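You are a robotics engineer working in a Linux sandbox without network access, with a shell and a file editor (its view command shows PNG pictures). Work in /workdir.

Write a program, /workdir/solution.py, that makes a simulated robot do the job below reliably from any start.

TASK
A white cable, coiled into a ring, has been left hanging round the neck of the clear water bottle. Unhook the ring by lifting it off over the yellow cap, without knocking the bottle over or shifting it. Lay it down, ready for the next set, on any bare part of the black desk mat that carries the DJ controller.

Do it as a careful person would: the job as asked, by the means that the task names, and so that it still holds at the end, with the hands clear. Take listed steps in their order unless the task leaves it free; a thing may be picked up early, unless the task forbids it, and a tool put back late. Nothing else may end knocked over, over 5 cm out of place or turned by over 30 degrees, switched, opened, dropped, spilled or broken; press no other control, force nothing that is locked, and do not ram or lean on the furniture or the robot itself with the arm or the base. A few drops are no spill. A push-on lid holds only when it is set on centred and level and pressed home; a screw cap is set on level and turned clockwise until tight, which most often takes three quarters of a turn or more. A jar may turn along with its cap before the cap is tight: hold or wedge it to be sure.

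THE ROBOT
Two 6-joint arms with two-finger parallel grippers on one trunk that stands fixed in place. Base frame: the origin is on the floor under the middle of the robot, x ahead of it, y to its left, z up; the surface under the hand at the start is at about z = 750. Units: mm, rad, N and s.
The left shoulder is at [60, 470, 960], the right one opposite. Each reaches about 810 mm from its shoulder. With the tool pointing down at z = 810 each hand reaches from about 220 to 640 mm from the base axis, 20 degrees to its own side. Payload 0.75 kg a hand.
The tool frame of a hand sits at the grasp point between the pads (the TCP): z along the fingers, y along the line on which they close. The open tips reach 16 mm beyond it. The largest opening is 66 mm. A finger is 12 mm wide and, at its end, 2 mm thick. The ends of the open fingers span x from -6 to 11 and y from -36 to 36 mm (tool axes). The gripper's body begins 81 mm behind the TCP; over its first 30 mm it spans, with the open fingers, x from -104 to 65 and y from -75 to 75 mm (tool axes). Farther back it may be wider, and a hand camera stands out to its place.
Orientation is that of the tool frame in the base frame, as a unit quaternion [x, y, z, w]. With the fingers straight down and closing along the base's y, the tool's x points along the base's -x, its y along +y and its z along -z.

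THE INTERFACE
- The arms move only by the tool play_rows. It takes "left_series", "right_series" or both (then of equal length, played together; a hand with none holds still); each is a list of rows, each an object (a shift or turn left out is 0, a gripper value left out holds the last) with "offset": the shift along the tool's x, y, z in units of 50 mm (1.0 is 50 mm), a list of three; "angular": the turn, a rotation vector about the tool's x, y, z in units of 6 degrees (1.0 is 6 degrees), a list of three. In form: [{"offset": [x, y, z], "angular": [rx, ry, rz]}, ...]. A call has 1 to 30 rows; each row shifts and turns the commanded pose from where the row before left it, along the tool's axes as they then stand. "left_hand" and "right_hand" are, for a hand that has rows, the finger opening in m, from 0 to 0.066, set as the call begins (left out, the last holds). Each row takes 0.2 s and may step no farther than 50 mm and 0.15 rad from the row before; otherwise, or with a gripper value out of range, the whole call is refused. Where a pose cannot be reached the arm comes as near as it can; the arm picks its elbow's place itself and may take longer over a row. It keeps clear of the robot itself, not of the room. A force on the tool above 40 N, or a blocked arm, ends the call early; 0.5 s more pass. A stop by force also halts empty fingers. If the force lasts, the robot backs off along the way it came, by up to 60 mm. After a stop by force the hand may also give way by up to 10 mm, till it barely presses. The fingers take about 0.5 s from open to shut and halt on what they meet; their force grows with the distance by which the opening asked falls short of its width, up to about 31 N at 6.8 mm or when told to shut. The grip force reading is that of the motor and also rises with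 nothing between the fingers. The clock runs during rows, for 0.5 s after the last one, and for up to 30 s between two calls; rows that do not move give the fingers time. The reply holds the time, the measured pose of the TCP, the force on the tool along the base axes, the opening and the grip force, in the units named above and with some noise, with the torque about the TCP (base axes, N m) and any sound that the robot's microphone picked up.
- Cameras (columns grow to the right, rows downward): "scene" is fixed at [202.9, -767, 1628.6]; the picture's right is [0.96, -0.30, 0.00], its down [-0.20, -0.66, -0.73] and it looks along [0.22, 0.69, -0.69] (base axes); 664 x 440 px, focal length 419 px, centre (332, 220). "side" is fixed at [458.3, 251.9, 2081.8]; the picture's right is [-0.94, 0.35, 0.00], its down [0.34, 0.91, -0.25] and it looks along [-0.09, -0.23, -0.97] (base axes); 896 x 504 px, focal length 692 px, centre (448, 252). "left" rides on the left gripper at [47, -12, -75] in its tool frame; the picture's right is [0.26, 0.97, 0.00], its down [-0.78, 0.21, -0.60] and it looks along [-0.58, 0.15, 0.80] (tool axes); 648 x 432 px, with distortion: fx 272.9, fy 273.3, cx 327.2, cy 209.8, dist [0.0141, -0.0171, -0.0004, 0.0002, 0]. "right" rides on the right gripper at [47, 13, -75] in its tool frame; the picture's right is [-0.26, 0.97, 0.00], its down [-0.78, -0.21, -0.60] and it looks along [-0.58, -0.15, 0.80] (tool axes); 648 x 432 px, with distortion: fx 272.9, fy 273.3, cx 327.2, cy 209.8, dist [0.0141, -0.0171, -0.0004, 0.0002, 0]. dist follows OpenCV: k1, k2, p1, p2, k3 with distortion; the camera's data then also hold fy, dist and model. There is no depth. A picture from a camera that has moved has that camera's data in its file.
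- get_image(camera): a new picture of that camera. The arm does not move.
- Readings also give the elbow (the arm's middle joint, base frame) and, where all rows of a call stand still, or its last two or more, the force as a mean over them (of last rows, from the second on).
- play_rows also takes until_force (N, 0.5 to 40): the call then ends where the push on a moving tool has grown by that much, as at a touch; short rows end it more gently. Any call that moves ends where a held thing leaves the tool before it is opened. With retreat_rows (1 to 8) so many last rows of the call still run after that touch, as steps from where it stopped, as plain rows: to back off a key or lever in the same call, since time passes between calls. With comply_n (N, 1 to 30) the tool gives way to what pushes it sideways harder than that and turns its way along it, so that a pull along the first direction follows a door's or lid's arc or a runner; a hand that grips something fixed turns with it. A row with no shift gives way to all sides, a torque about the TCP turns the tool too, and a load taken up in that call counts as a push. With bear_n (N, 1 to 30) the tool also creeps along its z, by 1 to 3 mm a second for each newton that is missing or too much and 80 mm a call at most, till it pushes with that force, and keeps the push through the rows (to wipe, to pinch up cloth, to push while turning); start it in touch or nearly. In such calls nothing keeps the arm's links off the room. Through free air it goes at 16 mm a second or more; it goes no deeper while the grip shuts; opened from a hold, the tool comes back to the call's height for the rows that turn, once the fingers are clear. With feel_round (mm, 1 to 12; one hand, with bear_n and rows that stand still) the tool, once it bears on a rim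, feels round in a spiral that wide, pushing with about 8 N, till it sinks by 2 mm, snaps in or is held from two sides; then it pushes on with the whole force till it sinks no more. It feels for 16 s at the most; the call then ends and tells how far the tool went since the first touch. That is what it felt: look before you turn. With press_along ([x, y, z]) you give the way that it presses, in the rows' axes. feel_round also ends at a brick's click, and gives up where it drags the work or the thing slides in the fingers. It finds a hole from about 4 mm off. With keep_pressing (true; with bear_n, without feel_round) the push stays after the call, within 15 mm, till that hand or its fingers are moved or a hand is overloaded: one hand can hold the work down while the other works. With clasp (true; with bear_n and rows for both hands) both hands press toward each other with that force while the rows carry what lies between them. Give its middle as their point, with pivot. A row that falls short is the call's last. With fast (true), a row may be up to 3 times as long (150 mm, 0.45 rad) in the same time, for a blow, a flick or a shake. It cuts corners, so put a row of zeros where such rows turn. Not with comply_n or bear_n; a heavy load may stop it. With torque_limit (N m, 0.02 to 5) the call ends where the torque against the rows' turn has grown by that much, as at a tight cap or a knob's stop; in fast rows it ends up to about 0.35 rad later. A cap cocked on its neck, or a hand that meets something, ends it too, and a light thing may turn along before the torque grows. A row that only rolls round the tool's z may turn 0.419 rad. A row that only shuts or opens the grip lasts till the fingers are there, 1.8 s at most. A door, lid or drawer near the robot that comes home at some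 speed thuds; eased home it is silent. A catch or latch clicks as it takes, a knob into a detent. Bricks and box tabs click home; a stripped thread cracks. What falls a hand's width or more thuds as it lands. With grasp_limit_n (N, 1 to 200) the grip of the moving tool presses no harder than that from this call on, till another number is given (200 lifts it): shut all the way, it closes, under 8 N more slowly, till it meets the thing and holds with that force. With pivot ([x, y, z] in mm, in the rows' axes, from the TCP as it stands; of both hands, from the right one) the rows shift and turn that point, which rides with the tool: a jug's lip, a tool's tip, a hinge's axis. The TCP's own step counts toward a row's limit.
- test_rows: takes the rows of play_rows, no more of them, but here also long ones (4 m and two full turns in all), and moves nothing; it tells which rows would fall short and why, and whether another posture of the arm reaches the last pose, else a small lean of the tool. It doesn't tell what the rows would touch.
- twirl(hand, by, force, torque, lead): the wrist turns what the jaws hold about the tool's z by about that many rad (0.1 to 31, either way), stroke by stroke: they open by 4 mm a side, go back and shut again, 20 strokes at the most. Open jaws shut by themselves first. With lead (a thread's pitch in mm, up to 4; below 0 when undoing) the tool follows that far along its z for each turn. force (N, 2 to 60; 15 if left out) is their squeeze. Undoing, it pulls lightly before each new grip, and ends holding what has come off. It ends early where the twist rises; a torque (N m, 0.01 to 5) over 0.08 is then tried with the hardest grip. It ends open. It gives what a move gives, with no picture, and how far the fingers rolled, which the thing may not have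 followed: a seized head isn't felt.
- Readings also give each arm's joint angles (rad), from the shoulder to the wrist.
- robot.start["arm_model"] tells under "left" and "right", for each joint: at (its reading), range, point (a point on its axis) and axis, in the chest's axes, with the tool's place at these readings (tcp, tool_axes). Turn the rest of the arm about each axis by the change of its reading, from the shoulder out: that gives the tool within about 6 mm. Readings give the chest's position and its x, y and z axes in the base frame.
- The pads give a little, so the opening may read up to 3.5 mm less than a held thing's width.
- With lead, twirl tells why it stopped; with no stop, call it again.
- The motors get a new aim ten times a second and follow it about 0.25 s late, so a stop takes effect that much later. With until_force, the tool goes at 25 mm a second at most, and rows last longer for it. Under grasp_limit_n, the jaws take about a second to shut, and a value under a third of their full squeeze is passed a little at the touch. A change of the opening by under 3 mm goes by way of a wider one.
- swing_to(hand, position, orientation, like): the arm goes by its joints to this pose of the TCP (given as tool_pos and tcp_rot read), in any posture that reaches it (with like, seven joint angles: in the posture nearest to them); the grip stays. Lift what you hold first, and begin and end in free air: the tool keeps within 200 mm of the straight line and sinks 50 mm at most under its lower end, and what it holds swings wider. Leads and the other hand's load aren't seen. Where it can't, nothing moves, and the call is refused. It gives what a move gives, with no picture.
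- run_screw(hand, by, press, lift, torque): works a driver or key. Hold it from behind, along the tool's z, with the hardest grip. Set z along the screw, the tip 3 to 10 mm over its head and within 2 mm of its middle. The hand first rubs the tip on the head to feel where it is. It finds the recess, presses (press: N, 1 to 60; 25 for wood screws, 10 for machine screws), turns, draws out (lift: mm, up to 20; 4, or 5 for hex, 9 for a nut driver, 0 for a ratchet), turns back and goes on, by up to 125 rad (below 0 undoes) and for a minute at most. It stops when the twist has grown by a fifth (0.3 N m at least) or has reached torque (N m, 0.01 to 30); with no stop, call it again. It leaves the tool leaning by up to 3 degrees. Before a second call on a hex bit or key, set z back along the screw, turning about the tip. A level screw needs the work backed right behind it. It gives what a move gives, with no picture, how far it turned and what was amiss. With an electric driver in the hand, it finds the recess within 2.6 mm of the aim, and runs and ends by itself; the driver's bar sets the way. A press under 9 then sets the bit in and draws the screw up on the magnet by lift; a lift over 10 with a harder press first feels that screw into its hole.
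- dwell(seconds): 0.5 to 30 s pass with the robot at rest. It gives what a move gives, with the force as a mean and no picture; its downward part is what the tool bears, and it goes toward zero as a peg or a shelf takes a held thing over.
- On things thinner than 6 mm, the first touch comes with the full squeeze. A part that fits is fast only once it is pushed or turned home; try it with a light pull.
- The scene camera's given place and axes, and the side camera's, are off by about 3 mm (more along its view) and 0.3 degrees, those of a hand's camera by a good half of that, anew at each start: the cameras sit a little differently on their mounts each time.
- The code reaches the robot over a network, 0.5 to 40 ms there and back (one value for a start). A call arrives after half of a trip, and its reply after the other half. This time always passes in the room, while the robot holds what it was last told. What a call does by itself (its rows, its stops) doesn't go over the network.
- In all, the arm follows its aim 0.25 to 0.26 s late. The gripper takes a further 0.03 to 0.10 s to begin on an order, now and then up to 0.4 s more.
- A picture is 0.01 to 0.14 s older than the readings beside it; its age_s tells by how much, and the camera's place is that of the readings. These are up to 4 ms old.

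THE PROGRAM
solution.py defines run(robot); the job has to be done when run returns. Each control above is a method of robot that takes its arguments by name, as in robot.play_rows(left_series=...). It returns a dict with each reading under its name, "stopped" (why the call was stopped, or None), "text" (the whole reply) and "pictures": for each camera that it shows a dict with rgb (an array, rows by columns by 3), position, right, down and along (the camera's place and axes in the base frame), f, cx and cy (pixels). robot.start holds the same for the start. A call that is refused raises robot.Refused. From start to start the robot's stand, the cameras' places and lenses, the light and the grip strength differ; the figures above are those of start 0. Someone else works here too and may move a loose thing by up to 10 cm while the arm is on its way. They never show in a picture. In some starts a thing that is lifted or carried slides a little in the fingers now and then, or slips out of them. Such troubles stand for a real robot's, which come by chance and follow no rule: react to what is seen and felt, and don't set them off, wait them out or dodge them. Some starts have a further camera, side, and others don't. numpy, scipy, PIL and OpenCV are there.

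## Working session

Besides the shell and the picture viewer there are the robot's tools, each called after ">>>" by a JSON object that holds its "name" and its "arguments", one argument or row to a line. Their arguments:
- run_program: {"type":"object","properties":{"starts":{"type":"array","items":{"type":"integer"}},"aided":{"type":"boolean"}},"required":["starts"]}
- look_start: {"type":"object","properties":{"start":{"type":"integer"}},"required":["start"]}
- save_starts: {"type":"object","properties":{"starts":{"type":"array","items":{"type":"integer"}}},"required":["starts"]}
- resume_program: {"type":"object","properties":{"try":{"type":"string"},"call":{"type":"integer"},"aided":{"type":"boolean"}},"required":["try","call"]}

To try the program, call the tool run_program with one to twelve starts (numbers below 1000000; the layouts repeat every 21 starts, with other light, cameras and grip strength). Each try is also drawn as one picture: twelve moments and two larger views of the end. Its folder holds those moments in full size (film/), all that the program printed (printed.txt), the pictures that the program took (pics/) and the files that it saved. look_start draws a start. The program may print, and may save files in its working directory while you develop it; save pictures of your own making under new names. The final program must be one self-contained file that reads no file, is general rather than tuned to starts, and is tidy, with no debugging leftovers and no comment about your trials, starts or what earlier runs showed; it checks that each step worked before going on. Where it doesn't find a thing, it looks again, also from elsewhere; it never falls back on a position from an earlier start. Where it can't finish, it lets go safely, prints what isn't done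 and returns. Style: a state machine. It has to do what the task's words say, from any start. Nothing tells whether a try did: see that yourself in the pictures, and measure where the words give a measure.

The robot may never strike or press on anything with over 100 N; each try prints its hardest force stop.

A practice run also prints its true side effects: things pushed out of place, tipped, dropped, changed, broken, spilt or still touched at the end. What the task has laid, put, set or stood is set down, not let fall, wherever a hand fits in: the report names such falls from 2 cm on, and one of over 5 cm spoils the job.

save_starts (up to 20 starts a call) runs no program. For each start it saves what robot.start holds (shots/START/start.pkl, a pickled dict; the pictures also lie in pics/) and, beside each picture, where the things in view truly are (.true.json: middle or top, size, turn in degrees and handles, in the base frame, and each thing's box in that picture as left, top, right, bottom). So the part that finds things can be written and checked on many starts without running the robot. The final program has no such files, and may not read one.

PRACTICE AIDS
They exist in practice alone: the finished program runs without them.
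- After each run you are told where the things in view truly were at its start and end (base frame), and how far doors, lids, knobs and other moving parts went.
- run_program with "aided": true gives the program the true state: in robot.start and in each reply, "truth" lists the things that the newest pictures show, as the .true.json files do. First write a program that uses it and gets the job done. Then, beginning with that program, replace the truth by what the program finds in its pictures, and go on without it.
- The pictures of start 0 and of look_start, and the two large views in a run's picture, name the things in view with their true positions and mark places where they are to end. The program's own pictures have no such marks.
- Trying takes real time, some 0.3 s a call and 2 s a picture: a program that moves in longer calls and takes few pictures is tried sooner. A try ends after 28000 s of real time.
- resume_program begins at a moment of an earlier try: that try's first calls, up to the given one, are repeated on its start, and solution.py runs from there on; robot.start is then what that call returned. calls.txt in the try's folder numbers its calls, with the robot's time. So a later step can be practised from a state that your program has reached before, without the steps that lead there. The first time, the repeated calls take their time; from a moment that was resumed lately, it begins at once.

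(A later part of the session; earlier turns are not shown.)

```bash
cd /workdir; ls; cat mk.sh; wc -l src/*; cat src/a_geometry.py src/b_vision.py
```

```text
__pycache__
dbg.py
dev.py
exp.py
fake.py
film.py
final.py
fitfinger.py
fitshape.py
geo.py
info.py
kin.py
lib0.py
loc_log.py
m.png
m2.png
m_left.png
m_scene.png
m_side.png
map.pkl
mapper.py
mk.sh
pics
runs
shots
show.py
solution.py
src
start0
t_bare.py
t_cal.py
t_cap.py
t_fin.py
t_mat.py
t_track.py
tq.py
util.py
#!/bin/sh
cd /workdir; cat src/a_*.py src/b_*.py src/c_*.py src/d_*.py src/e_*.py > final.py
if [ "$1" = final ]; then cp final.py solution.py; else cat final.py dev.py $1 > solution.py; fi
python -m py_compile solution.py && wc -l solution.py
  138 src/a_geometry.py
  264 src/b_vision.py
  144 src/c_tracker.py
  169 src/d_arm.py
  319 src/e_job.py
 1034 total
"""Unhook a coiled cable from the neck of a bottle and lay it on the bare desk mat.

Lengths are in mm and angles in rad. A pose is a 4 x 4 matrix, in the base frame unless its
name says otherwise.
"""
import copy
from dataclasses import dataclass
from enum import Enum, auto
from typing import Callable

import cv2
import numpy as np
from scipy.spatial.transform import Rotation

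DEG = np.pi / 180
X, Y, Z = np.eye(3)

# The things. The ring's frame lies in the middle of its coil, with x toward the plugs.
DESK_Z = 750.0
MAT_Z = 753.0
MAT_SIZE = np.array([330.0, 574.0])
CAP_TOP_Z = DESK_Z + 216.0
CAP_RADIUS = 15.3
CAP_HEIGHT = 19.6
BOTTLE_PROFILE = [(-216.0, 33.0), (-75.0, 33.0), (-30.0, 17.0), (0.0, 16.0)]  # (z from top, radius)
COIL_INNER = 26.1
COIL_OUTER = 35.8
COIL_RADIUS = (COIL_INNER + COIL_OUTER) / 2
COIL_HALF_HEIGHT = 4.3
PLUG_BOXES = [((52.4, 75.2), (5.1, 18.1), (-5.7, -2.1)), ((52.3, 76.0), (-17.2, -8.4), (-5.3, -4.2))]
PLUG_EXTENT = ((52.0, 88.0), (-17.5, 18.5), (-7.5, -1.0))
RING_BOX = ((-36.0, 88.0), (-36.0, 36.0), (-7.5, 4.5))
PLUG_MIDDLE = np.array([63.0, 0.5, -4.3])
HANG_OFFSET = np.array([4.0, 0.0, -53.0])  # from the top of the cap to a ring that hangs on the neck
HANG_DROOP = 14.5 * DEG

# The hand.
FULL_OPENING = 66.0
TIP_LENGTH = 16.0
WRIST_LENGTH = 200.0
FINGERS_DOWN = np.diag([-1.0, 1.0, -1.0])
LONGEST_STRETCH = 594.0  # from the shoulder to the wrist
PARKING = np.array([230.0, 620.0, 1070.0])
HOVER = 65.0
FINE_PACE = 12.0  # mm in a row

# The least scores at which a thing counts as seen.
MAT_MATCH = 0.3
CAP_FIT = 0.25
RING_MATCH = 0.25
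RING_FIT = 0.2


# ---------------------------------------------------------------- geometry

def turn(vector):
    return cv2.Rodrigues(np.asarray(vector, float))[0]


def pose(position=(0, 0, 0), rotation=np.eye(3)):
    matrix = np.eye(4)
    matrix[:3, :3], matrix[:3, 3] = rotation, position
    return matrix


def apply(frame, points):
    return np.asarray(points) @ frame[:3, :3].T + frame[:3, 3]


def inverse(frame):
    return pose(-frame[:3, 3] @ frame[:3, :3], frame[:3, :3].T)


def nudged(frame, step):
    """The frame shifted by step[:3] and turned about its own origin by step[3:]."""
    return pose(frame[:3, 3] + step[:3], turn(step[3:]) @ frame[:3, :3])


def shifted(frame, shift):
    return pose(frame[:3, 3] + shift, frame[:3, :3])


def step_between(start, end):
    spin = Rotation.from_matrix(end[:3, :3] @ start[:3, :3].T).as_rotvec()
    return np.r_[end[:3, 3] - start[:3, 3], spin]


def heading(frame):
    return np.arctan2(frame[1, 0], frame[0, 0])


def length(vectors):
    return np.linalg.norm(vectors, axis=-1)


def circle(radius, count):
    angles = np.linspace(0, 2 * np.pi, count, endpoint=False)
    return radius * np.c_[np.cos(angles), np.sin(angles), np.zeros(count)]


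def box(xs, ys, zs):
    return np.array([(x, y, z) for x in xs for y in ys for z in zs], float)


def coil_pieces(count=24):
    half, flat = COIL_HALF_HEIGHT, 1.0
    section = [(r, z) for r in (COIL_INNER, COIL_OUTER) for z in (-flat, flat)]
    section += [(r, z) for r in (COIL_RADIUS - flat, COIL_RADIUS + flat) for z in (-half, half)]
    cuts = np.stack([circle(r, count) + z * Z for r, z in section], axis=1)
    return [np.vstack([cuts[i - 1], cuts[i]]) for i in range(count)]


# Shapes are lists of convex pieces, each given by its corners.
CAP_SHAPE = [np.vstack([circle(CAP_RADIUS, 32), circle(CAP_RADIUS, 32) - CAP_HEIGHT * Z])]
RING_SHAPE = coil_pieces() + [box(*sides) for sides in PLUG_BOXES]
RING_POINTS = np.vstack([circle(COIL_OUTER, 16) + s * COIL_HALF_HEIGHT * Z for s in (-1, 1)] + [box(*PLUG_EXTENT)])
# The mat's side toward the robot is left out: it can't be told from the desk's edge.
MAT_BORDER = np.array([(-1, 1, 0), (1, 1, 0), (1, -1, 0), (-1, -1, 0)]) * np.r_[MAT_SIZE / 2, 0]


def finger_shape(opening, reach):
    """The two wedge-shaped fingers in the tool's frame, from their tips back by reach."""
    tip = box((-1.1, 8.6), (0, 1.5), [15.0])
    root = tip + reach * box((-0.2, 0.235), (0, 0.33), [-1.0])
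    return [(np.vstack([tip, root]) + opening / 2 * Y) * (1, side, 1) for side in (-1, 1)]


def hanging_ring(cap, yaw, side=1):
    """Pose of a ring on the bottle's neck; side is -1 if it is upside down."""
    swing = turn(yaw * Z)
    return pose(cap + swing @ HANG_OFFSET, swing @ turn(HANG_DROOP * Y) @ np.diag([1, side, side]))


def lying_ring(place, floor, yaw, side=1):
    """Pose of a ring that lies flat at the height floor."""
    return pose((*place[:2], floor + COIL_HALF_HEIGHT + 1), turn(yaw * Z) @ np.diag([1, side, side]))


# ---------------------------------------------------------------- pictures

def disc(radius):
    size = 2 * max(int(round(radius)), 1) + 1
    return cv2.getStructuringElement(cv2.MORPH_ELLIPSE, (size, size))


def blurred(image, sigma):
    return cv2.GaussianBlur(image, (0, 0), sigma)


def sample(image, pixels, outside=None):
    pixels = pixels.astype(np.float32)
    border = cv2.BORDER_REPLICATE if outside is None else cv2.BORDER_CONSTANT
    return cv2.remap(image, pixels[..., 0], pixels[..., 1], cv2.INTER_LINEAR,
                     borderMode=border, borderValue=outside or 0)


def outward(along):
    """Unit normals of the edges of an outline that runs clockwise in the picture."""
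    return along[:, ::-1] * (1, -1) / np.maximum(length(along), 1e-6)[:, None]


class Grid:
    """Square cells on a level plane; rows run along x and columns along y."""

    def __init__(self, low, high, cell):
        self.low, self.cell = np.array(low, float), cell
        xs, ys = (np.arange(a, b, cell) for a, b in zip(low, high))
        self.xy = np.stack(np.meshgrid(xs, ys, indexing="ij"), axis=-1).astype(float)

    def at(self, height):
        return np.dstack([self.xy, np.full(self.xy.shape[:2], height)])

    def read(self, values, xy, outside=0.0):
        return sample(values, ((xy - self.low) / self.cell)[..., ::-1], outside)

    def peaks(self, score, least, apart, count=4):
        """The best separate maxima, as (score, xy)."""
        score, found = score.copy(), []
        while len(found) < count and score.max() > least:
            index = np.unravel_index(score.argmax(), score.shape)
            found.append((score[index], self.xy[index]))
            score[length(self.xy - self.xy[index]) < apart] = least
        return found


class View:
    """A picture with its camera, and the colour measures that tell the things apart."""

    def __init__(self, picture):
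        axes = np.array([picture[name] for name in ("right", "down", "along")], float).T
        self.pose = pose(picture["position"], Rotation.from_matrix(axes).as_matrix())
        self.focal = np.array([picture["f"], picture.get("fy", picture["f"])])
        self.centre = np.array([picture["cx"], picture["cy"]])
        self.lens = picture.get("dist", np.zeros(5))
        levels = np.log(blurred(picture["rgb"].astype(np.float32), 0.7) + 10)
        red, green, blue = np.moveaxis(levels, -1, 0)
        self.light = (red + green) / 2
        self.yellow = green - blue
        self.orange = np.maximum(red - green - 0.3, 0)
        self.white = blue - np.maximum(red - blue - 0.05, 0)
        self.hidden = np.zeros(red.shape, np.uint8)

    def pixels(self, points):
        """Pixels of points given in the camera's frame."""
        ray = points[..., :2] / np.maximum(points[..., 2:], 1.0)
        square = np.minimum((ray ** 2).sum(axis=-1, keepdims=True), 3.0)
        return ray * (1 + self.lens[0] * square + self.lens[1] * square ** 2) * self.focal + self.centre

    def mask(self, shape, place, grow=0):
        """The pixels that a shape covers; place is its pose in the camera's frame."""
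        covered = np.zeros_like(self.hidden)
        for piece in shape:
            corners = np.clip(self.pixels(apply(place, piece)), -3000, 3000)
            hull = cv2.convexHull(np.round(corners * 16).astype(np.int32))
            cv2.fillConvexPoly(covered, hull, 1, cv2.LINE_8, 4)
        return cv2.dilate(covered, disc(grow)) if grow else covered

    def shows(self, pixels, hidden):
        """Which of the pixels lie in the picture and are not hidden."""
        pixels = np.round(pixels).astype(int)
        shown = np.all((pixels > 3) & (pixels < np.array(hidden.shape[::-1]) - 4), axis=1)
        shown[shown] = hidden[pixels[shown, 1], pixels[shown, 0]] == 0
        return shown

    def outline(self, shape, place, hidden, spacing=3.0):
        """The visible points of a shape's outline, and their outward normals in the picture."""
        hulls = []
        for piece in shape:
            corners = self.pixels(apply(place, piece)).astype(np.float32)
            hulls.append(piece[cv2.convexHull(corners, returnPoints=False).ravel()])
        starts, ends = np.vstack(hulls), np.vstack([np.roll(hull, -1, axis=0) for hull in hulls])
        along = self.pixels(apply(place, ends)) - self.pixels(apply(place, starts))
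        spans = np.clip(length(along), 1e-6, 300)
        reached = np.cumsum(spans)
        marks = np.arange(spacing / 2, reached[-1], spacing)
        edge = np.searchsorted(reached, marks)
        points = ends[edge] + ((reached[edge] - marks) / spans[edge])[:, None] * (starts - ends)[edge]
        normals = outward(along[edge])
        shown = self.shows(self.pixels(apply(place, points)) + 2 * normals, hidden | self.mask(shape, place))
        return points[shown], normals[shown]

    def border(self, corners, place, hidden, spacing=12.0):
        """Like outline, for a long border line that runs clockwise as seen from above."""
        lines = [np.linspace(a, b, int(length(b - a) / spacing)) for a, b in zip(corners, corners[1:])]
        points, onward = np.vstack([line[:-1] for line in lines]), np.vstack([line[1:] for line in lines])
        spots = apply(place, points)
        normals = outward(self.pixels(apply(place, onward)) - self.pixels(spots))
        shown = (spots[:, 2] > 0.55 * length(spots)) & self.shows(self.pixels(spots), hidden)
        return points[shown], normals[shown]

    def from_above(self, measure, grid, height):
        """A measure of the picture laid out on a level plane, and where that plane is seen."""
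        pixels = self.pixels(apply(inverse(self.pose), grid.at(height)))
        return sample(measure, pixels), sample(self.hidden, pixels, outside=1) == 0


def edge_offsets(measure, pixels, normals, spread, contrast):
    """How far outward the measure falls off at each outline point, and how sure that is (0 to 1)."""
    offsets = np.arange(-4 * round(spread) - 10, 4 * round(spread) + 11) / 2
    profile = sample(measure, pixels[:, None] + normals[:, None] * offsets[:, None])
    fall = np.maximum(profile[:, :-4] - profile[:, 4:], 0) / contrast
    offsets = offsets[2:-2]
    best = (fall ** 4 * np.exp(-0.5 * (offsets / spread) ** 2)).argmax(axis=1)
    near = fall ** 4 * (np.abs(offsets - offsets[best, None]) <= 2)
    offset = near @ offsets / (near.sum(axis=1) + 1e-9)
    strength = fall[np.arange(len(best)), best] ** 2
    return offset, strength / (1 + strength) / (1 + (offset / spread) ** 2)


@dataclass
class Figure:
    """Something whose edges are sought in a picture."""
    trace: Callable  # its place in the camera's frame -> outline points and normals
    place: Callable  # the unknowns -> its place in the camera's frame
    measure: np.ndarray  # higher on the thing than beside it
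    contrast: float
    spread: float  # how many pixels off it may be at first
    weight: float


def fit_figures(view, figures, covariance, start, rounds=10):
    """Gauss-Newton fit of the figures to their edges, for unknowns with zero mean and this covariance.

    Gives the unknowns, their new covariance and for each figure the share of its outline found.
    """
    prior = np.linalg.inv(covariance)
    state, found = start.copy(), {}
    for left in np.linspace(1, 0, rounds):
        normal, pull = prior.copy(), -prior @ state
        for name, figure in figures.items():
            place = figure.place(state)
            points, normals = figure.trace(place)
            found[name] = 0.0
            if len(points) == 0:
                continue
            pixels = view.pixels(apply(place, points))
            spread = 1.5 * (figure.spread / 1.5) ** left
            offset, trust = edge_offsets(figure.measure, pixels, normals, spread, figure.contrast)
            probes = [view.pixels(apply(figure.place(state + probe), points)) for probe in 1e-4 * np.eye(len(state))]
            slopes = ((np.array(probes) - pixels) * normals).sum(axis=-1) / 1e-4
            normal += (slopes * trust * figure.weight) @ slopes.T
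            pull += slopes @ (trust * figure.weight * offset)
            found[name] = trust.sum() / (len(trust) + 5)
        state += np.linalg.solve(normal, pull)
    return state, np.linalg.inv(normal), found


# ---------------------------------------------------------------- finding things

DESK = Grid((150, -760), (800, 760), 4.0)
DESK_FINE = Grid((150, -500), (720, 760), 2.0)


def cap_scores(view):
    """How much each place of the desk looks as if a yellow spot of the cap's size were above it."""
    yellow, seen = view.from_above(view.yellow - 2 * view.orange, DESK_FINE, CAP_TOP_Z - CAP_HEIGHT / 2)
    yellow = blurred(yellow, 1.0)
    matt = cv2.morphologyEx(yellow, cv2.MORPH_CLOSE, disc(0.8 * CAP_RADIUS / DESK_FINE.cell))  # fills glare
    core = cv2.erode(matt, disc(0.65 * CAP_RADIUS / DESK_FINE.cell))
    surround = cv2.morphologyEx(matt, cv2.MORPH_OPEN, disc(2 * CAP_RADIUS / DESK_FINE.cell))
    return blurred((core - np.maximum(surround, np.percentile(yellow, 85))) * seen, 2.0)


def coil_scores(view, floor):
    """How much each place looks like the middle of a white coil that lies at the height floor."""
    white, seen = view.from_above(view.white, DESK_FINE, floor + COIL_HALF_HEIGHT)
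    white = blurred(white, 0.7)

    def moved(image, shift):
        return np.roll(image, np.round(-shift[:2] / DESK_FINE.cell).astype(int), axis=(0, 1))

    ways = circle(1.0, 20)
    score = np.zeros_like(white)
    for way in ways:
        sides = np.maximum(moved(white, (COIL_INNER - 6) * way), moved(white, (COIL_OUTER + 6) * way))
        ridge = moved(white, COIL_RADIUS * way) - sides
        score += np.clip(ridge / 0.3, -0.3, 1) * moved(seen, COIL_RADIUS * way)
    return score / len(ways)


def match_ring(view, poses, reach):
    """The pose, shifted by up to reach pixels, whose outline lies best on white edges; and its score."""
    smooth = blurred(view.white, 1.0)
    slope = [cv2.Sobel(smooth, -1, *order) / 4 for order in ((1, 0), (0, 1))]
    ways = circle(1.0, 16)[:, :2]
    falls = [np.clip(-(a * slope[0] + b * slope[1]) / 0.25, -0.3, 1) * (view.hidden == 0) for a, b in ways]
    falls = [np.pad(blurred(cv2.dilate(fall.astype(np.float32), disc(1)), 1.0), reach) for fall in falls]
    size, best = 2 * reach + 1, (None, 0.0)
    for candidate in poses:
        place = inverse(view.pose) @ candidate
        points, normals = view.outline(RING_SHAPE, place, view.hidden, 4.0)
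        weights = np.where(points[:, 0] > COIL_OUTER + 1, 2.0, 1.0)
        score = np.zeros((size, size), np.float32)
        pixels = np.round(view.pixels(apply(place, points))).astype(int)
        for (u, v), way, weight in zip(pixels, (normals @ ways.T).argmax(axis=1), weights):
            score += weight * falls[way][v:v + size, u:u + size]
        score /= weights.sum() + 10
        if score.max() > best[1]:
            shift = np.array(np.unravel_index(score.argmax(), score.shape))[::-1] - reach
            best = view.pose @ shifted(place, np.r_[shift / view.focal * place[2, 3], 0]), score.max()
    return best


def find_mat(views):
    """Pose of the dark rectangle of the mat's size that stands out best, and how well it does."""
    layers = [view.from_above(view.light, DESK, MAT_Z) for view in views]
    layers = [np.where(seen, light - np.percentile(light[seen], 75), np.nan) for light, seen in layers if seen.any()]
    middle = DESK.xy.mean(axis=(0, 1))
    local = Grid((-560, -800), (560, 800), DESK.cell)
    rows, columns = np.round(MAT_SIZE / DESK.cell / 2).astype(int)
    best = (None, 0.0)
    for yaw in np.arange(-30, 30.1, 1.5) * DEG:
        xy = middle + local.xy @ turn(yaw * Z)[:2, :2].T
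        light = np.array([DESK.read(layer.astype(np.float32), xy, np.nan) for layer in layers])
        dark = np.clip((-light - 0.35) / 0.35, 0, 1)
        sides = []
        for axis, half, span in ((0, rows, (2 * columns, 1)), (1, columns, (1, 2 * rows))):
            for sign in (1, -1):
                inside, outside = np.roll(dark, 2 * sign, axis + 1), np.roll(dark, -sign, axis + 1)
                edge = np.nan_to_num(np.maximum(inside - outside, 0)).mean(axis=0)
                sides.append(np.roll(cv2.blur(edge, span), -sign * half, axis))
        filled = cv2.blur(np.nan_to_num(dark, nan=0.7).mean(axis=0), (2 * columns, 2 * rows))
        score = np.sqrt(np.maximum((sides[0] + sides[1]) * (sides[2] + sides[3]), 0)) * filled ** 2
        if score.max() > best[1]:
            centre = xy[np.unravel_index(score.argmax(), score.shape)]
            best = pose((*centre, MAT_Z), turn(yaw * Z)), score.max()
    return best


def bare_margins(views, mat):
    """For each place of the desk, how far around it there is nothing but bare mat."""
    on_mat = np.all(np.abs(apply(inverse(mat), DESK.at(MAT_Z))[..., :2]) < MAT_SIZE / 2, axis=-1)
    margins = []
    for view in views:
        light, seen = view.from_above(view.light, DESK, MAT_Z)
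        light = blurred(light, 3.0 / DESK.cell)
        steep = length(np.dstack(np.gradient(light, DESK.cell))) > 0.015
        bare = on_mat & seen & ~steep & (light < np.percentile(light[on_mat], 30) + 0.5)
        margins.append(cv2.distanceTransform(bare.astype(np.uint8), cv2.DIST_L2, 5) * DESK.cell)
    return np.mean(margins, axis=0)
```

```bash
cd /workdir; cat src/c_tracker.py src/d_arm.py
```

```text
# ---------------------------------------------------------------- tracking

class Tracker:
    """Kalman filter that follows the things through the hand camera's pictures.

    It also estimates how far the hand truly lies from where its motors read it. While the ring is
    held, its pose is kept in the tool's frame.
    """
    HAND, CAP, RING, MAT = slice(0, 6), slice(6, 9), slice(9, 15), slice(15, 18)

    def __init__(self, reading, view):
        self.reading = reading
        self.mount = inverse(view.pose) @ reading  # the tool in the camera's frame
        self.mount_shift = np.zeros(3)
        self.error = np.zeros(6)
        self.cap = self.ring = self.mat = None
        self.held = False
        self.covariance = np.eye(18)
        self.forget(self.HAND, [6] * 3 + [3.5 * DEG] * 3)

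    def forget(self, part, sigmas):
        self.covariance[part] = self.covariance[:, part] = 0
        self.loosen(part, sigmas)

    def loosen(self, part, sigmas):
        self.covariance[part, part] += np.diag(np.square(sigmas))

    @property
    def hand(self):
        return nudged(self.reading, self.error)

    @property
    def ring_pose(self):
        return self.hand @ self.ring if self.held else self.ring

    def as_read(self, hand):
        """What the motors will read when the hand truly has this pose."""
        return nudged(hand, -self.error)

    def tool_place(self):
        return shifted(self.mount, self.mount_shift)

    def moved(self, reading):
        step = step_between(self.reading, reading)
        way = length(step[:3]) + 150 * length(step[3:])
        self.reading = reading
        self.loosen(self.HAND, [min(0.07 * way, 4)] * 3 + [min(0.02 * way, 0.8) * DEG] * 3)

    def adopt(self, view, opening):
        """Give a view of the hand camera its best known pose, and mark where the fingers hide it."""
        self.moved(view.pose @ self.mount)
        view.pose = self.hand @ inverse(self.tool_place())
        view.hidden = view.mask(finger_shape(opening, 75), self.tool_place(), grow=4)

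    def calibrate(self, view, opening):
        """Find how the camera sits on its mount from where it shows the fingertips."""
        def tips(place):
            points, normals = view.outline(finger_shape(opening, 30), place, np.zeros_like(view.hidden))
            return points[points[:, 2] > -10], normals[points[:, 2] > -10]

        figure = Figure(tips, lambda shift: shifted(self.mount, shift), -view.light, 0.25, 7.0, 0.15)
        shift, _, found = fit_figures(view, {"tips": figure}, 1.5 ** 2 * np.eye(3), np.zeros(3))
        if found["tips"] > 0.5:
            self.mount_shift = shift
        return found["tips"] > 0.5

    def set_mat(self, mat):
        self.mat = mat
        self.forget(self.MAT, [7, 7, 0.8 * DEG])

    def set_cap(self, place):
        self.cap = np.r_[place, CAP_TOP_Z]
        self.forget(self.CAP, [30, 30, 1])

    def set_hanging_ring(self, ring):
        self.ring, self.held = ring, False
        self.forget(self.RING, [2.5] * 3 + [3 * DEG, 3 * DEG, 10 * DEG])
        tie = np.eye(18)
        tie[self.RING.start:self.RING.start + 3, self.CAP] = np.eye(3)
        self.covariance = tie @ self.covariance @ tie.T

    def set_lying_ring(self, ring):
        self.ring, self.held = ring, False
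        self.forget(self.RING, [20, 20, 6, 6 * DEG, 6 * DEG, 10 * DEG])

    def take_ring(self):
        self.ring, self.held = inverse(self.hand) @ self.ring, True
        self.forget(self.RING, [2] * 3 + [3 * DEG] * 3)

    def mat_after(self, step):
        return nudged(self.mat, np.r_[step[:2], 0, 0, 0, step[2]])

    def figures(self, view, start):
        def from_base(state):
            return self.tool_place() @ inverse(nudged(self.reading, self.error + state[self.HAND]))

        def cap(state):
            return from_base(state) @ pose(self.cap + state[self.CAP])

        def ring(state):
            return (self.tool_place() if self.held else from_base(state)) @ nudged(self.ring, state[self.RING])

        def mat(state):
            return from_base(state) @ self.mat_after(state[self.MAT])

        figures, by_cap, by_ring, cap_distance = {}, view.hidden, view.hidden, 0.0
        if self.cap is not None and cap(start)[2, 3] > 40:
            by_cap = view.hidden | view.mask(CAP_SHAPE, cap(start), grow=3)
            cap_distance = length(cap(start)[:3, 3])
            figures["cap"] = Figure(lambda place: view.outline(CAP_SHAPE, place, by_ring),
                                    cap, view.yellow, 0.3, 7.0, 0.15)
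        if self.ring is not None and ring(start)[2, 3] > 40:
            nearer = [piece for piece in RING_SHAPE if length(apply(ring(start), piece[0])) < cap_distance]
            by_ring = view.hidden | view.mask(nearer, ring(start), grow=3)
            figures["ring"] = Figure(lambda place: view.outline(RING_SHAPE, place, by_cap),
                                     ring, view.white, 0.15, 4.0, 0.08)
        figures["mat"] = Figure(lambda place: view.border(MAT_BORDER, place, by_cap | by_ring),
                                mat, -view.light, 0.45, 20.0, 0.03)
        return figures

    def update(self, view, seen_ring=None):
        """Fit the things to an adopted view; seen_ring is where the ring was roughly seen in it."""
        self.loosen(self.HAND, [0.5] * 3 + [0.2 * DEG] * 3)
        self.loosen(self.CAP, [0.4, 0.4, 0.1])
        self.loosen(self.RING, [1.5] * 3 + [2 * DEG] * 3 if self.held else [0.3] * 3 + [0.3 * DEG] * 3)
        start = np.zeros(18)
        if seen_ring is not None:
            seen = inverse(self.hand) @ seen_ring if self.held else seen_ring
            miss = step_between(self.ring, seen)
            if self.held:
                start[self.RING] = miss
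            else:
                start[:3] = -miss[:3]
        state, self.covariance, found = fit_figures(view, self.figures(view, start), self.covariance, start)
        self.error = self.error + state[self.HAND]
        self.mat = self.mat_after(state[self.MAT])
        if self.cap is not None:
            self.cap = self.cap + state[self.CAP]
        if self.ring is not None:
            self.ring = nudged(self.ring, state[self.RING])
        view.pose = self.hand @ inverse(self.tool_place())
        return found


# ---------------------------------------------------------------- the arms

class Interrupted(Exception):
    """A step could not be carried through."""


class Arm:
    """One arm, moved by the poses that its motors read.

    Friction and sag make each joint rest short of its command, so every command leads the wanted
    angle in the direction of travel. The leads are learnt from the moves themselves.
    """
    FRICTION = np.array([4, 20, 13, 4, 7, 6]) / 1000
    STILL = {"offset": [0, 0, 0], "angular": [0, 0, 0]}

    def __init__(self, robot, side):
        self.robot, self.side = robot, side
        model = robot.start["arm_model"][side]
        chest = pose(robot.start["chest position"], np.array(robot.start["chest axes"]).T)
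        self.used = length(np.array(model["axis"])) > 0.5
        self.model_angles = np.array(model["at"])[self.used]
        self.limits = np.array(model["range"])[self.used]
        self.pivots = apply(chest, model["point"])[self.used]
        self.axes = np.array(model["axis"])[self.used] @ chest[:3, :3].T
        self.axes /= length(self.axes)[:, None]
        self.model_tool = chest @ pose(model["tcp"], Rotation.from_matrix(np.transpose(model["tool_axes"])).as_matrix())
        self.shoulder = self.pivots[1]
        self.sag, self.friction, self.ways = np.zeros(6), self.FRICTION.copy(), np.zeros(6)
        self.read(robot.start)
        self.aim = self.pose

    def read(self, reply):
        rotation = Rotation.from_quat(reply[f"{self.side}_tcp_rot"]).as_matrix()
        self.pose = pose(reply[f"{self.side}_tool_pos"], rotation)
        self.all_angles = list(reply[f"{self.side}_joint angles"])
        self.angles = self.solve(self.pose, np.array(self.all_angles)[self.used])
        self.opening = reply[f"{self.side}_width"]

    def forward(self, angles):
        """The tool's pose at these joint angles, and its Jacobian."""
        frame, pivots, axes = np.eye(4), [], []
        for pivot, axis, angle in zip(self.pivots, self.axes, angles - self.model_angles):
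            pivots.append(apply(frame, pivot))
            axes.append(frame[:3, :3] @ axis)
            rotation = turn(axis * angle)
            frame = frame @ pose(pivot - rotation @ pivot, rotation)
        tool = frame @ self.model_tool
        return tool, np.vstack([np.cross(axes, tool[:3, 3] - pivots).T, np.transpose(axes)])

    def solve(self, target, angles):
        """Joint angles for a pose, in the posture of the given ones."""
        for _ in range(60):
            tool, jacobian = self.forward(angles)
            step = np.linalg.lstsq(jacobian, step_between(tool, target), rcond=None)[0]
            angles = angles + step / max(1, np.abs(step).max() / 0.2)
            if np.abs(step).max() < 1e-6:
                break
        angles[5] = (angles[5] + np.pi) % (2 * np.pi) - np.pi
        return angles

    def stretch(self, tool):
        """Distance from the shoulder to the wrist at a pose of the tool."""
        return length(tool[:3, 3] - WRIST_LENGTH * tool[:3, 2] - self.shoulder)

    def reaches(self, tool, spare=0.0):
        if self.stretch(tool) > LONGEST_STRETCH:
            return False
        angles = self.solve(tool, self.angles)
        return bool(np.all((angles > self.limits[:, 0] + spare) & (angles < self.limits[:, 1] - spare)))

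    def play(self, rows, opening=None):
        hand = {} if opening is None else {f"{self.side}_hand": opening / 1000}
        for first in range(0, len(rows), 30):
            reply = self.robot.play_rows(**{f"{self.side}_series": rows[first:first + 30]}, **hand)
            self.read(reply)
            if reply["stopped"]:
                self.rest()
                raise Interrupted(reply["stopped"])

    def rest(self):
        """After a stop, make the pose at which the arm stands its command again."""
        self.aim, self.ways = self.pose, np.zeros(6)
        self.read(self.robot.swing_to(hand=self.side, position=self.aim[:3, 3].tolist(), like=self.all_angles,
                                      orientation=Rotation.from_matrix(self.aim[:3, :3]).as_quat().tolist()))

    def grip(self, opening):
        self.play([self.STILL] * 3, opening)

    def rows_between(self, start, end, pace):
        """Rows that take the command from one set of joint angles to another."""
        speeds = np.array([self.forward(angles)[1] @ (end - start) for angles in np.linspace(start, end, 4)])
        count = int(max(*length(speeds[:, :3]) / pace, *length(speeds[:, 3:]) / 0.12, *np.abs(end - start) / 0.12)) + 1
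        rows = []
        for angles in np.linspace(start, end, count + 1)[1:]:
            aim = self.forward(angles)[0]
            step = step_between(self.aim, aim).reshape(2, 3) @ self.aim[:3, :3]
            rows.append({"offset": (step[0] / 50).tolist(), "angular": (step[1] / (6 * DEG)).tolist()})
            self.aim = aim
        return rows

    def follow(self, poses, pace, learn=True):
        """Go through the poses, by at most pace mm in a row."""
        if any(self.stretch(tool) > LONGEST_STRETCH + 6 for tool in poses):
            raise Interrupted("a pose is out of reach")
        rows, angles = [], self.angles
        command = self.solve(self.aim, angles)
        for tool in poses:
            wanted = self.solve(tool, angles)
            driven = np.abs(wanted - angles) > 0.0015
            self.ways = np.where(driven, np.sign(wanted - angles), self.ways)
            lead = self.sag + self.ways * self.friction
            if np.abs(angles + lead - command).max() > 0.01:
                rows += self.rows_between(command, angles + lead, 35)
                command = angles + lead
            rows += self.rows_between(command, wanted + lead, pace)
            angles, command = wanted, wanted + lead
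        slow = pace <= FINE_PACE
        self.play(rows if slow else rows + [self.STILL] * 2)
        if learn and slow:
            short = np.clip(angles - self.angles, -0.02, 0.02) * driven
            self.sag += 0.5 * short
            self.friction = np.clip(self.friction + 0.25 * self.ways * short, 0.4 * self.FRICTION, 1.6 * self.FRICTION)


# ---------------------------------------------------------------- planning

def hand_boxes(opening):
    """Boxes in the tool's frame that enclose the fingers, the gripper's body and the camera."""
    fingers = [((-near, far), (-opening / 2 - wide, opening / 2 + wide), zs) for near, far, wide, zs in
               ((9, 17, 12, (-15, TIP_LENGTH)), (17, 27, 24, (-50, -15)), (28, 28, 40, (-81, -50)))]
    return fingers + [((-104, 65), (-75, 75), (-250, -81)), ((30, 85), (-40, 15), (-120, -58))]


def bottle_points(cap):
    heights = np.linspace(BOTTLE_PROFILE[0][0], 0, 19)
    radii = np.interp(heights, *np.transpose(BOTTLE_PROFILE))
    return cap + np.vstack([circle(radius, 12) + height * Z for radius, height in zip(radii, heights)])


def clearance(points, frame, boxes):
    """Least distance from the points to boxes that are given in a frame."""
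    local, boxes = apply(inverse(frame), points)[:, None], np.array(boxes, float)
    return length(np.maximum(np.maximum(boxes[..., 0] - local, local - boxes[..., 1]), 0)).min()


@dataclass
class Grasp:
    tool: np.ndarray  # the tool's pose in the ring's frame
    opening: float
    width: float
    cost: float


def grasps(side, hanging):
    """The ways to take hold of the ring: across both plugs or, if it lies, across the coil's strands."""
    depth = 7.0 if hanging else TIP_LENGTH - COIL_HALF_HEIGHT
    places = [(PLUG_MIDDLE * (1, 1, hanging), 0.0, 56.0, 32.0, 0.0)]
    if not hanging:
        places += [(COIL_RADIUS * turn(angle * Z)[:, 0], angle + 90 * DEG, 36.0, 8.0, 12.0)
                   for angle in np.arange(60, 301, 30) * DEG]
    best_lean = -8 * side if hanging else 0
    for point, yaw, opening, width, cost in places:
        for about in (0, np.pi):
            for lean in (0, -8, 8, -16, 16, -24, 24):
                rotation = turn(yaw * Z) @ turn(lean * DEG * Y) @ turn(about * Z) @ np.diag([1, -side, -side])
                tool = pose(point - rotation @ (3.0, 0, depth), rotation)
                yield Grasp(tool, opening, width, cost + 0.5 * abs(lean - best_lean) + 3 * about)
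```

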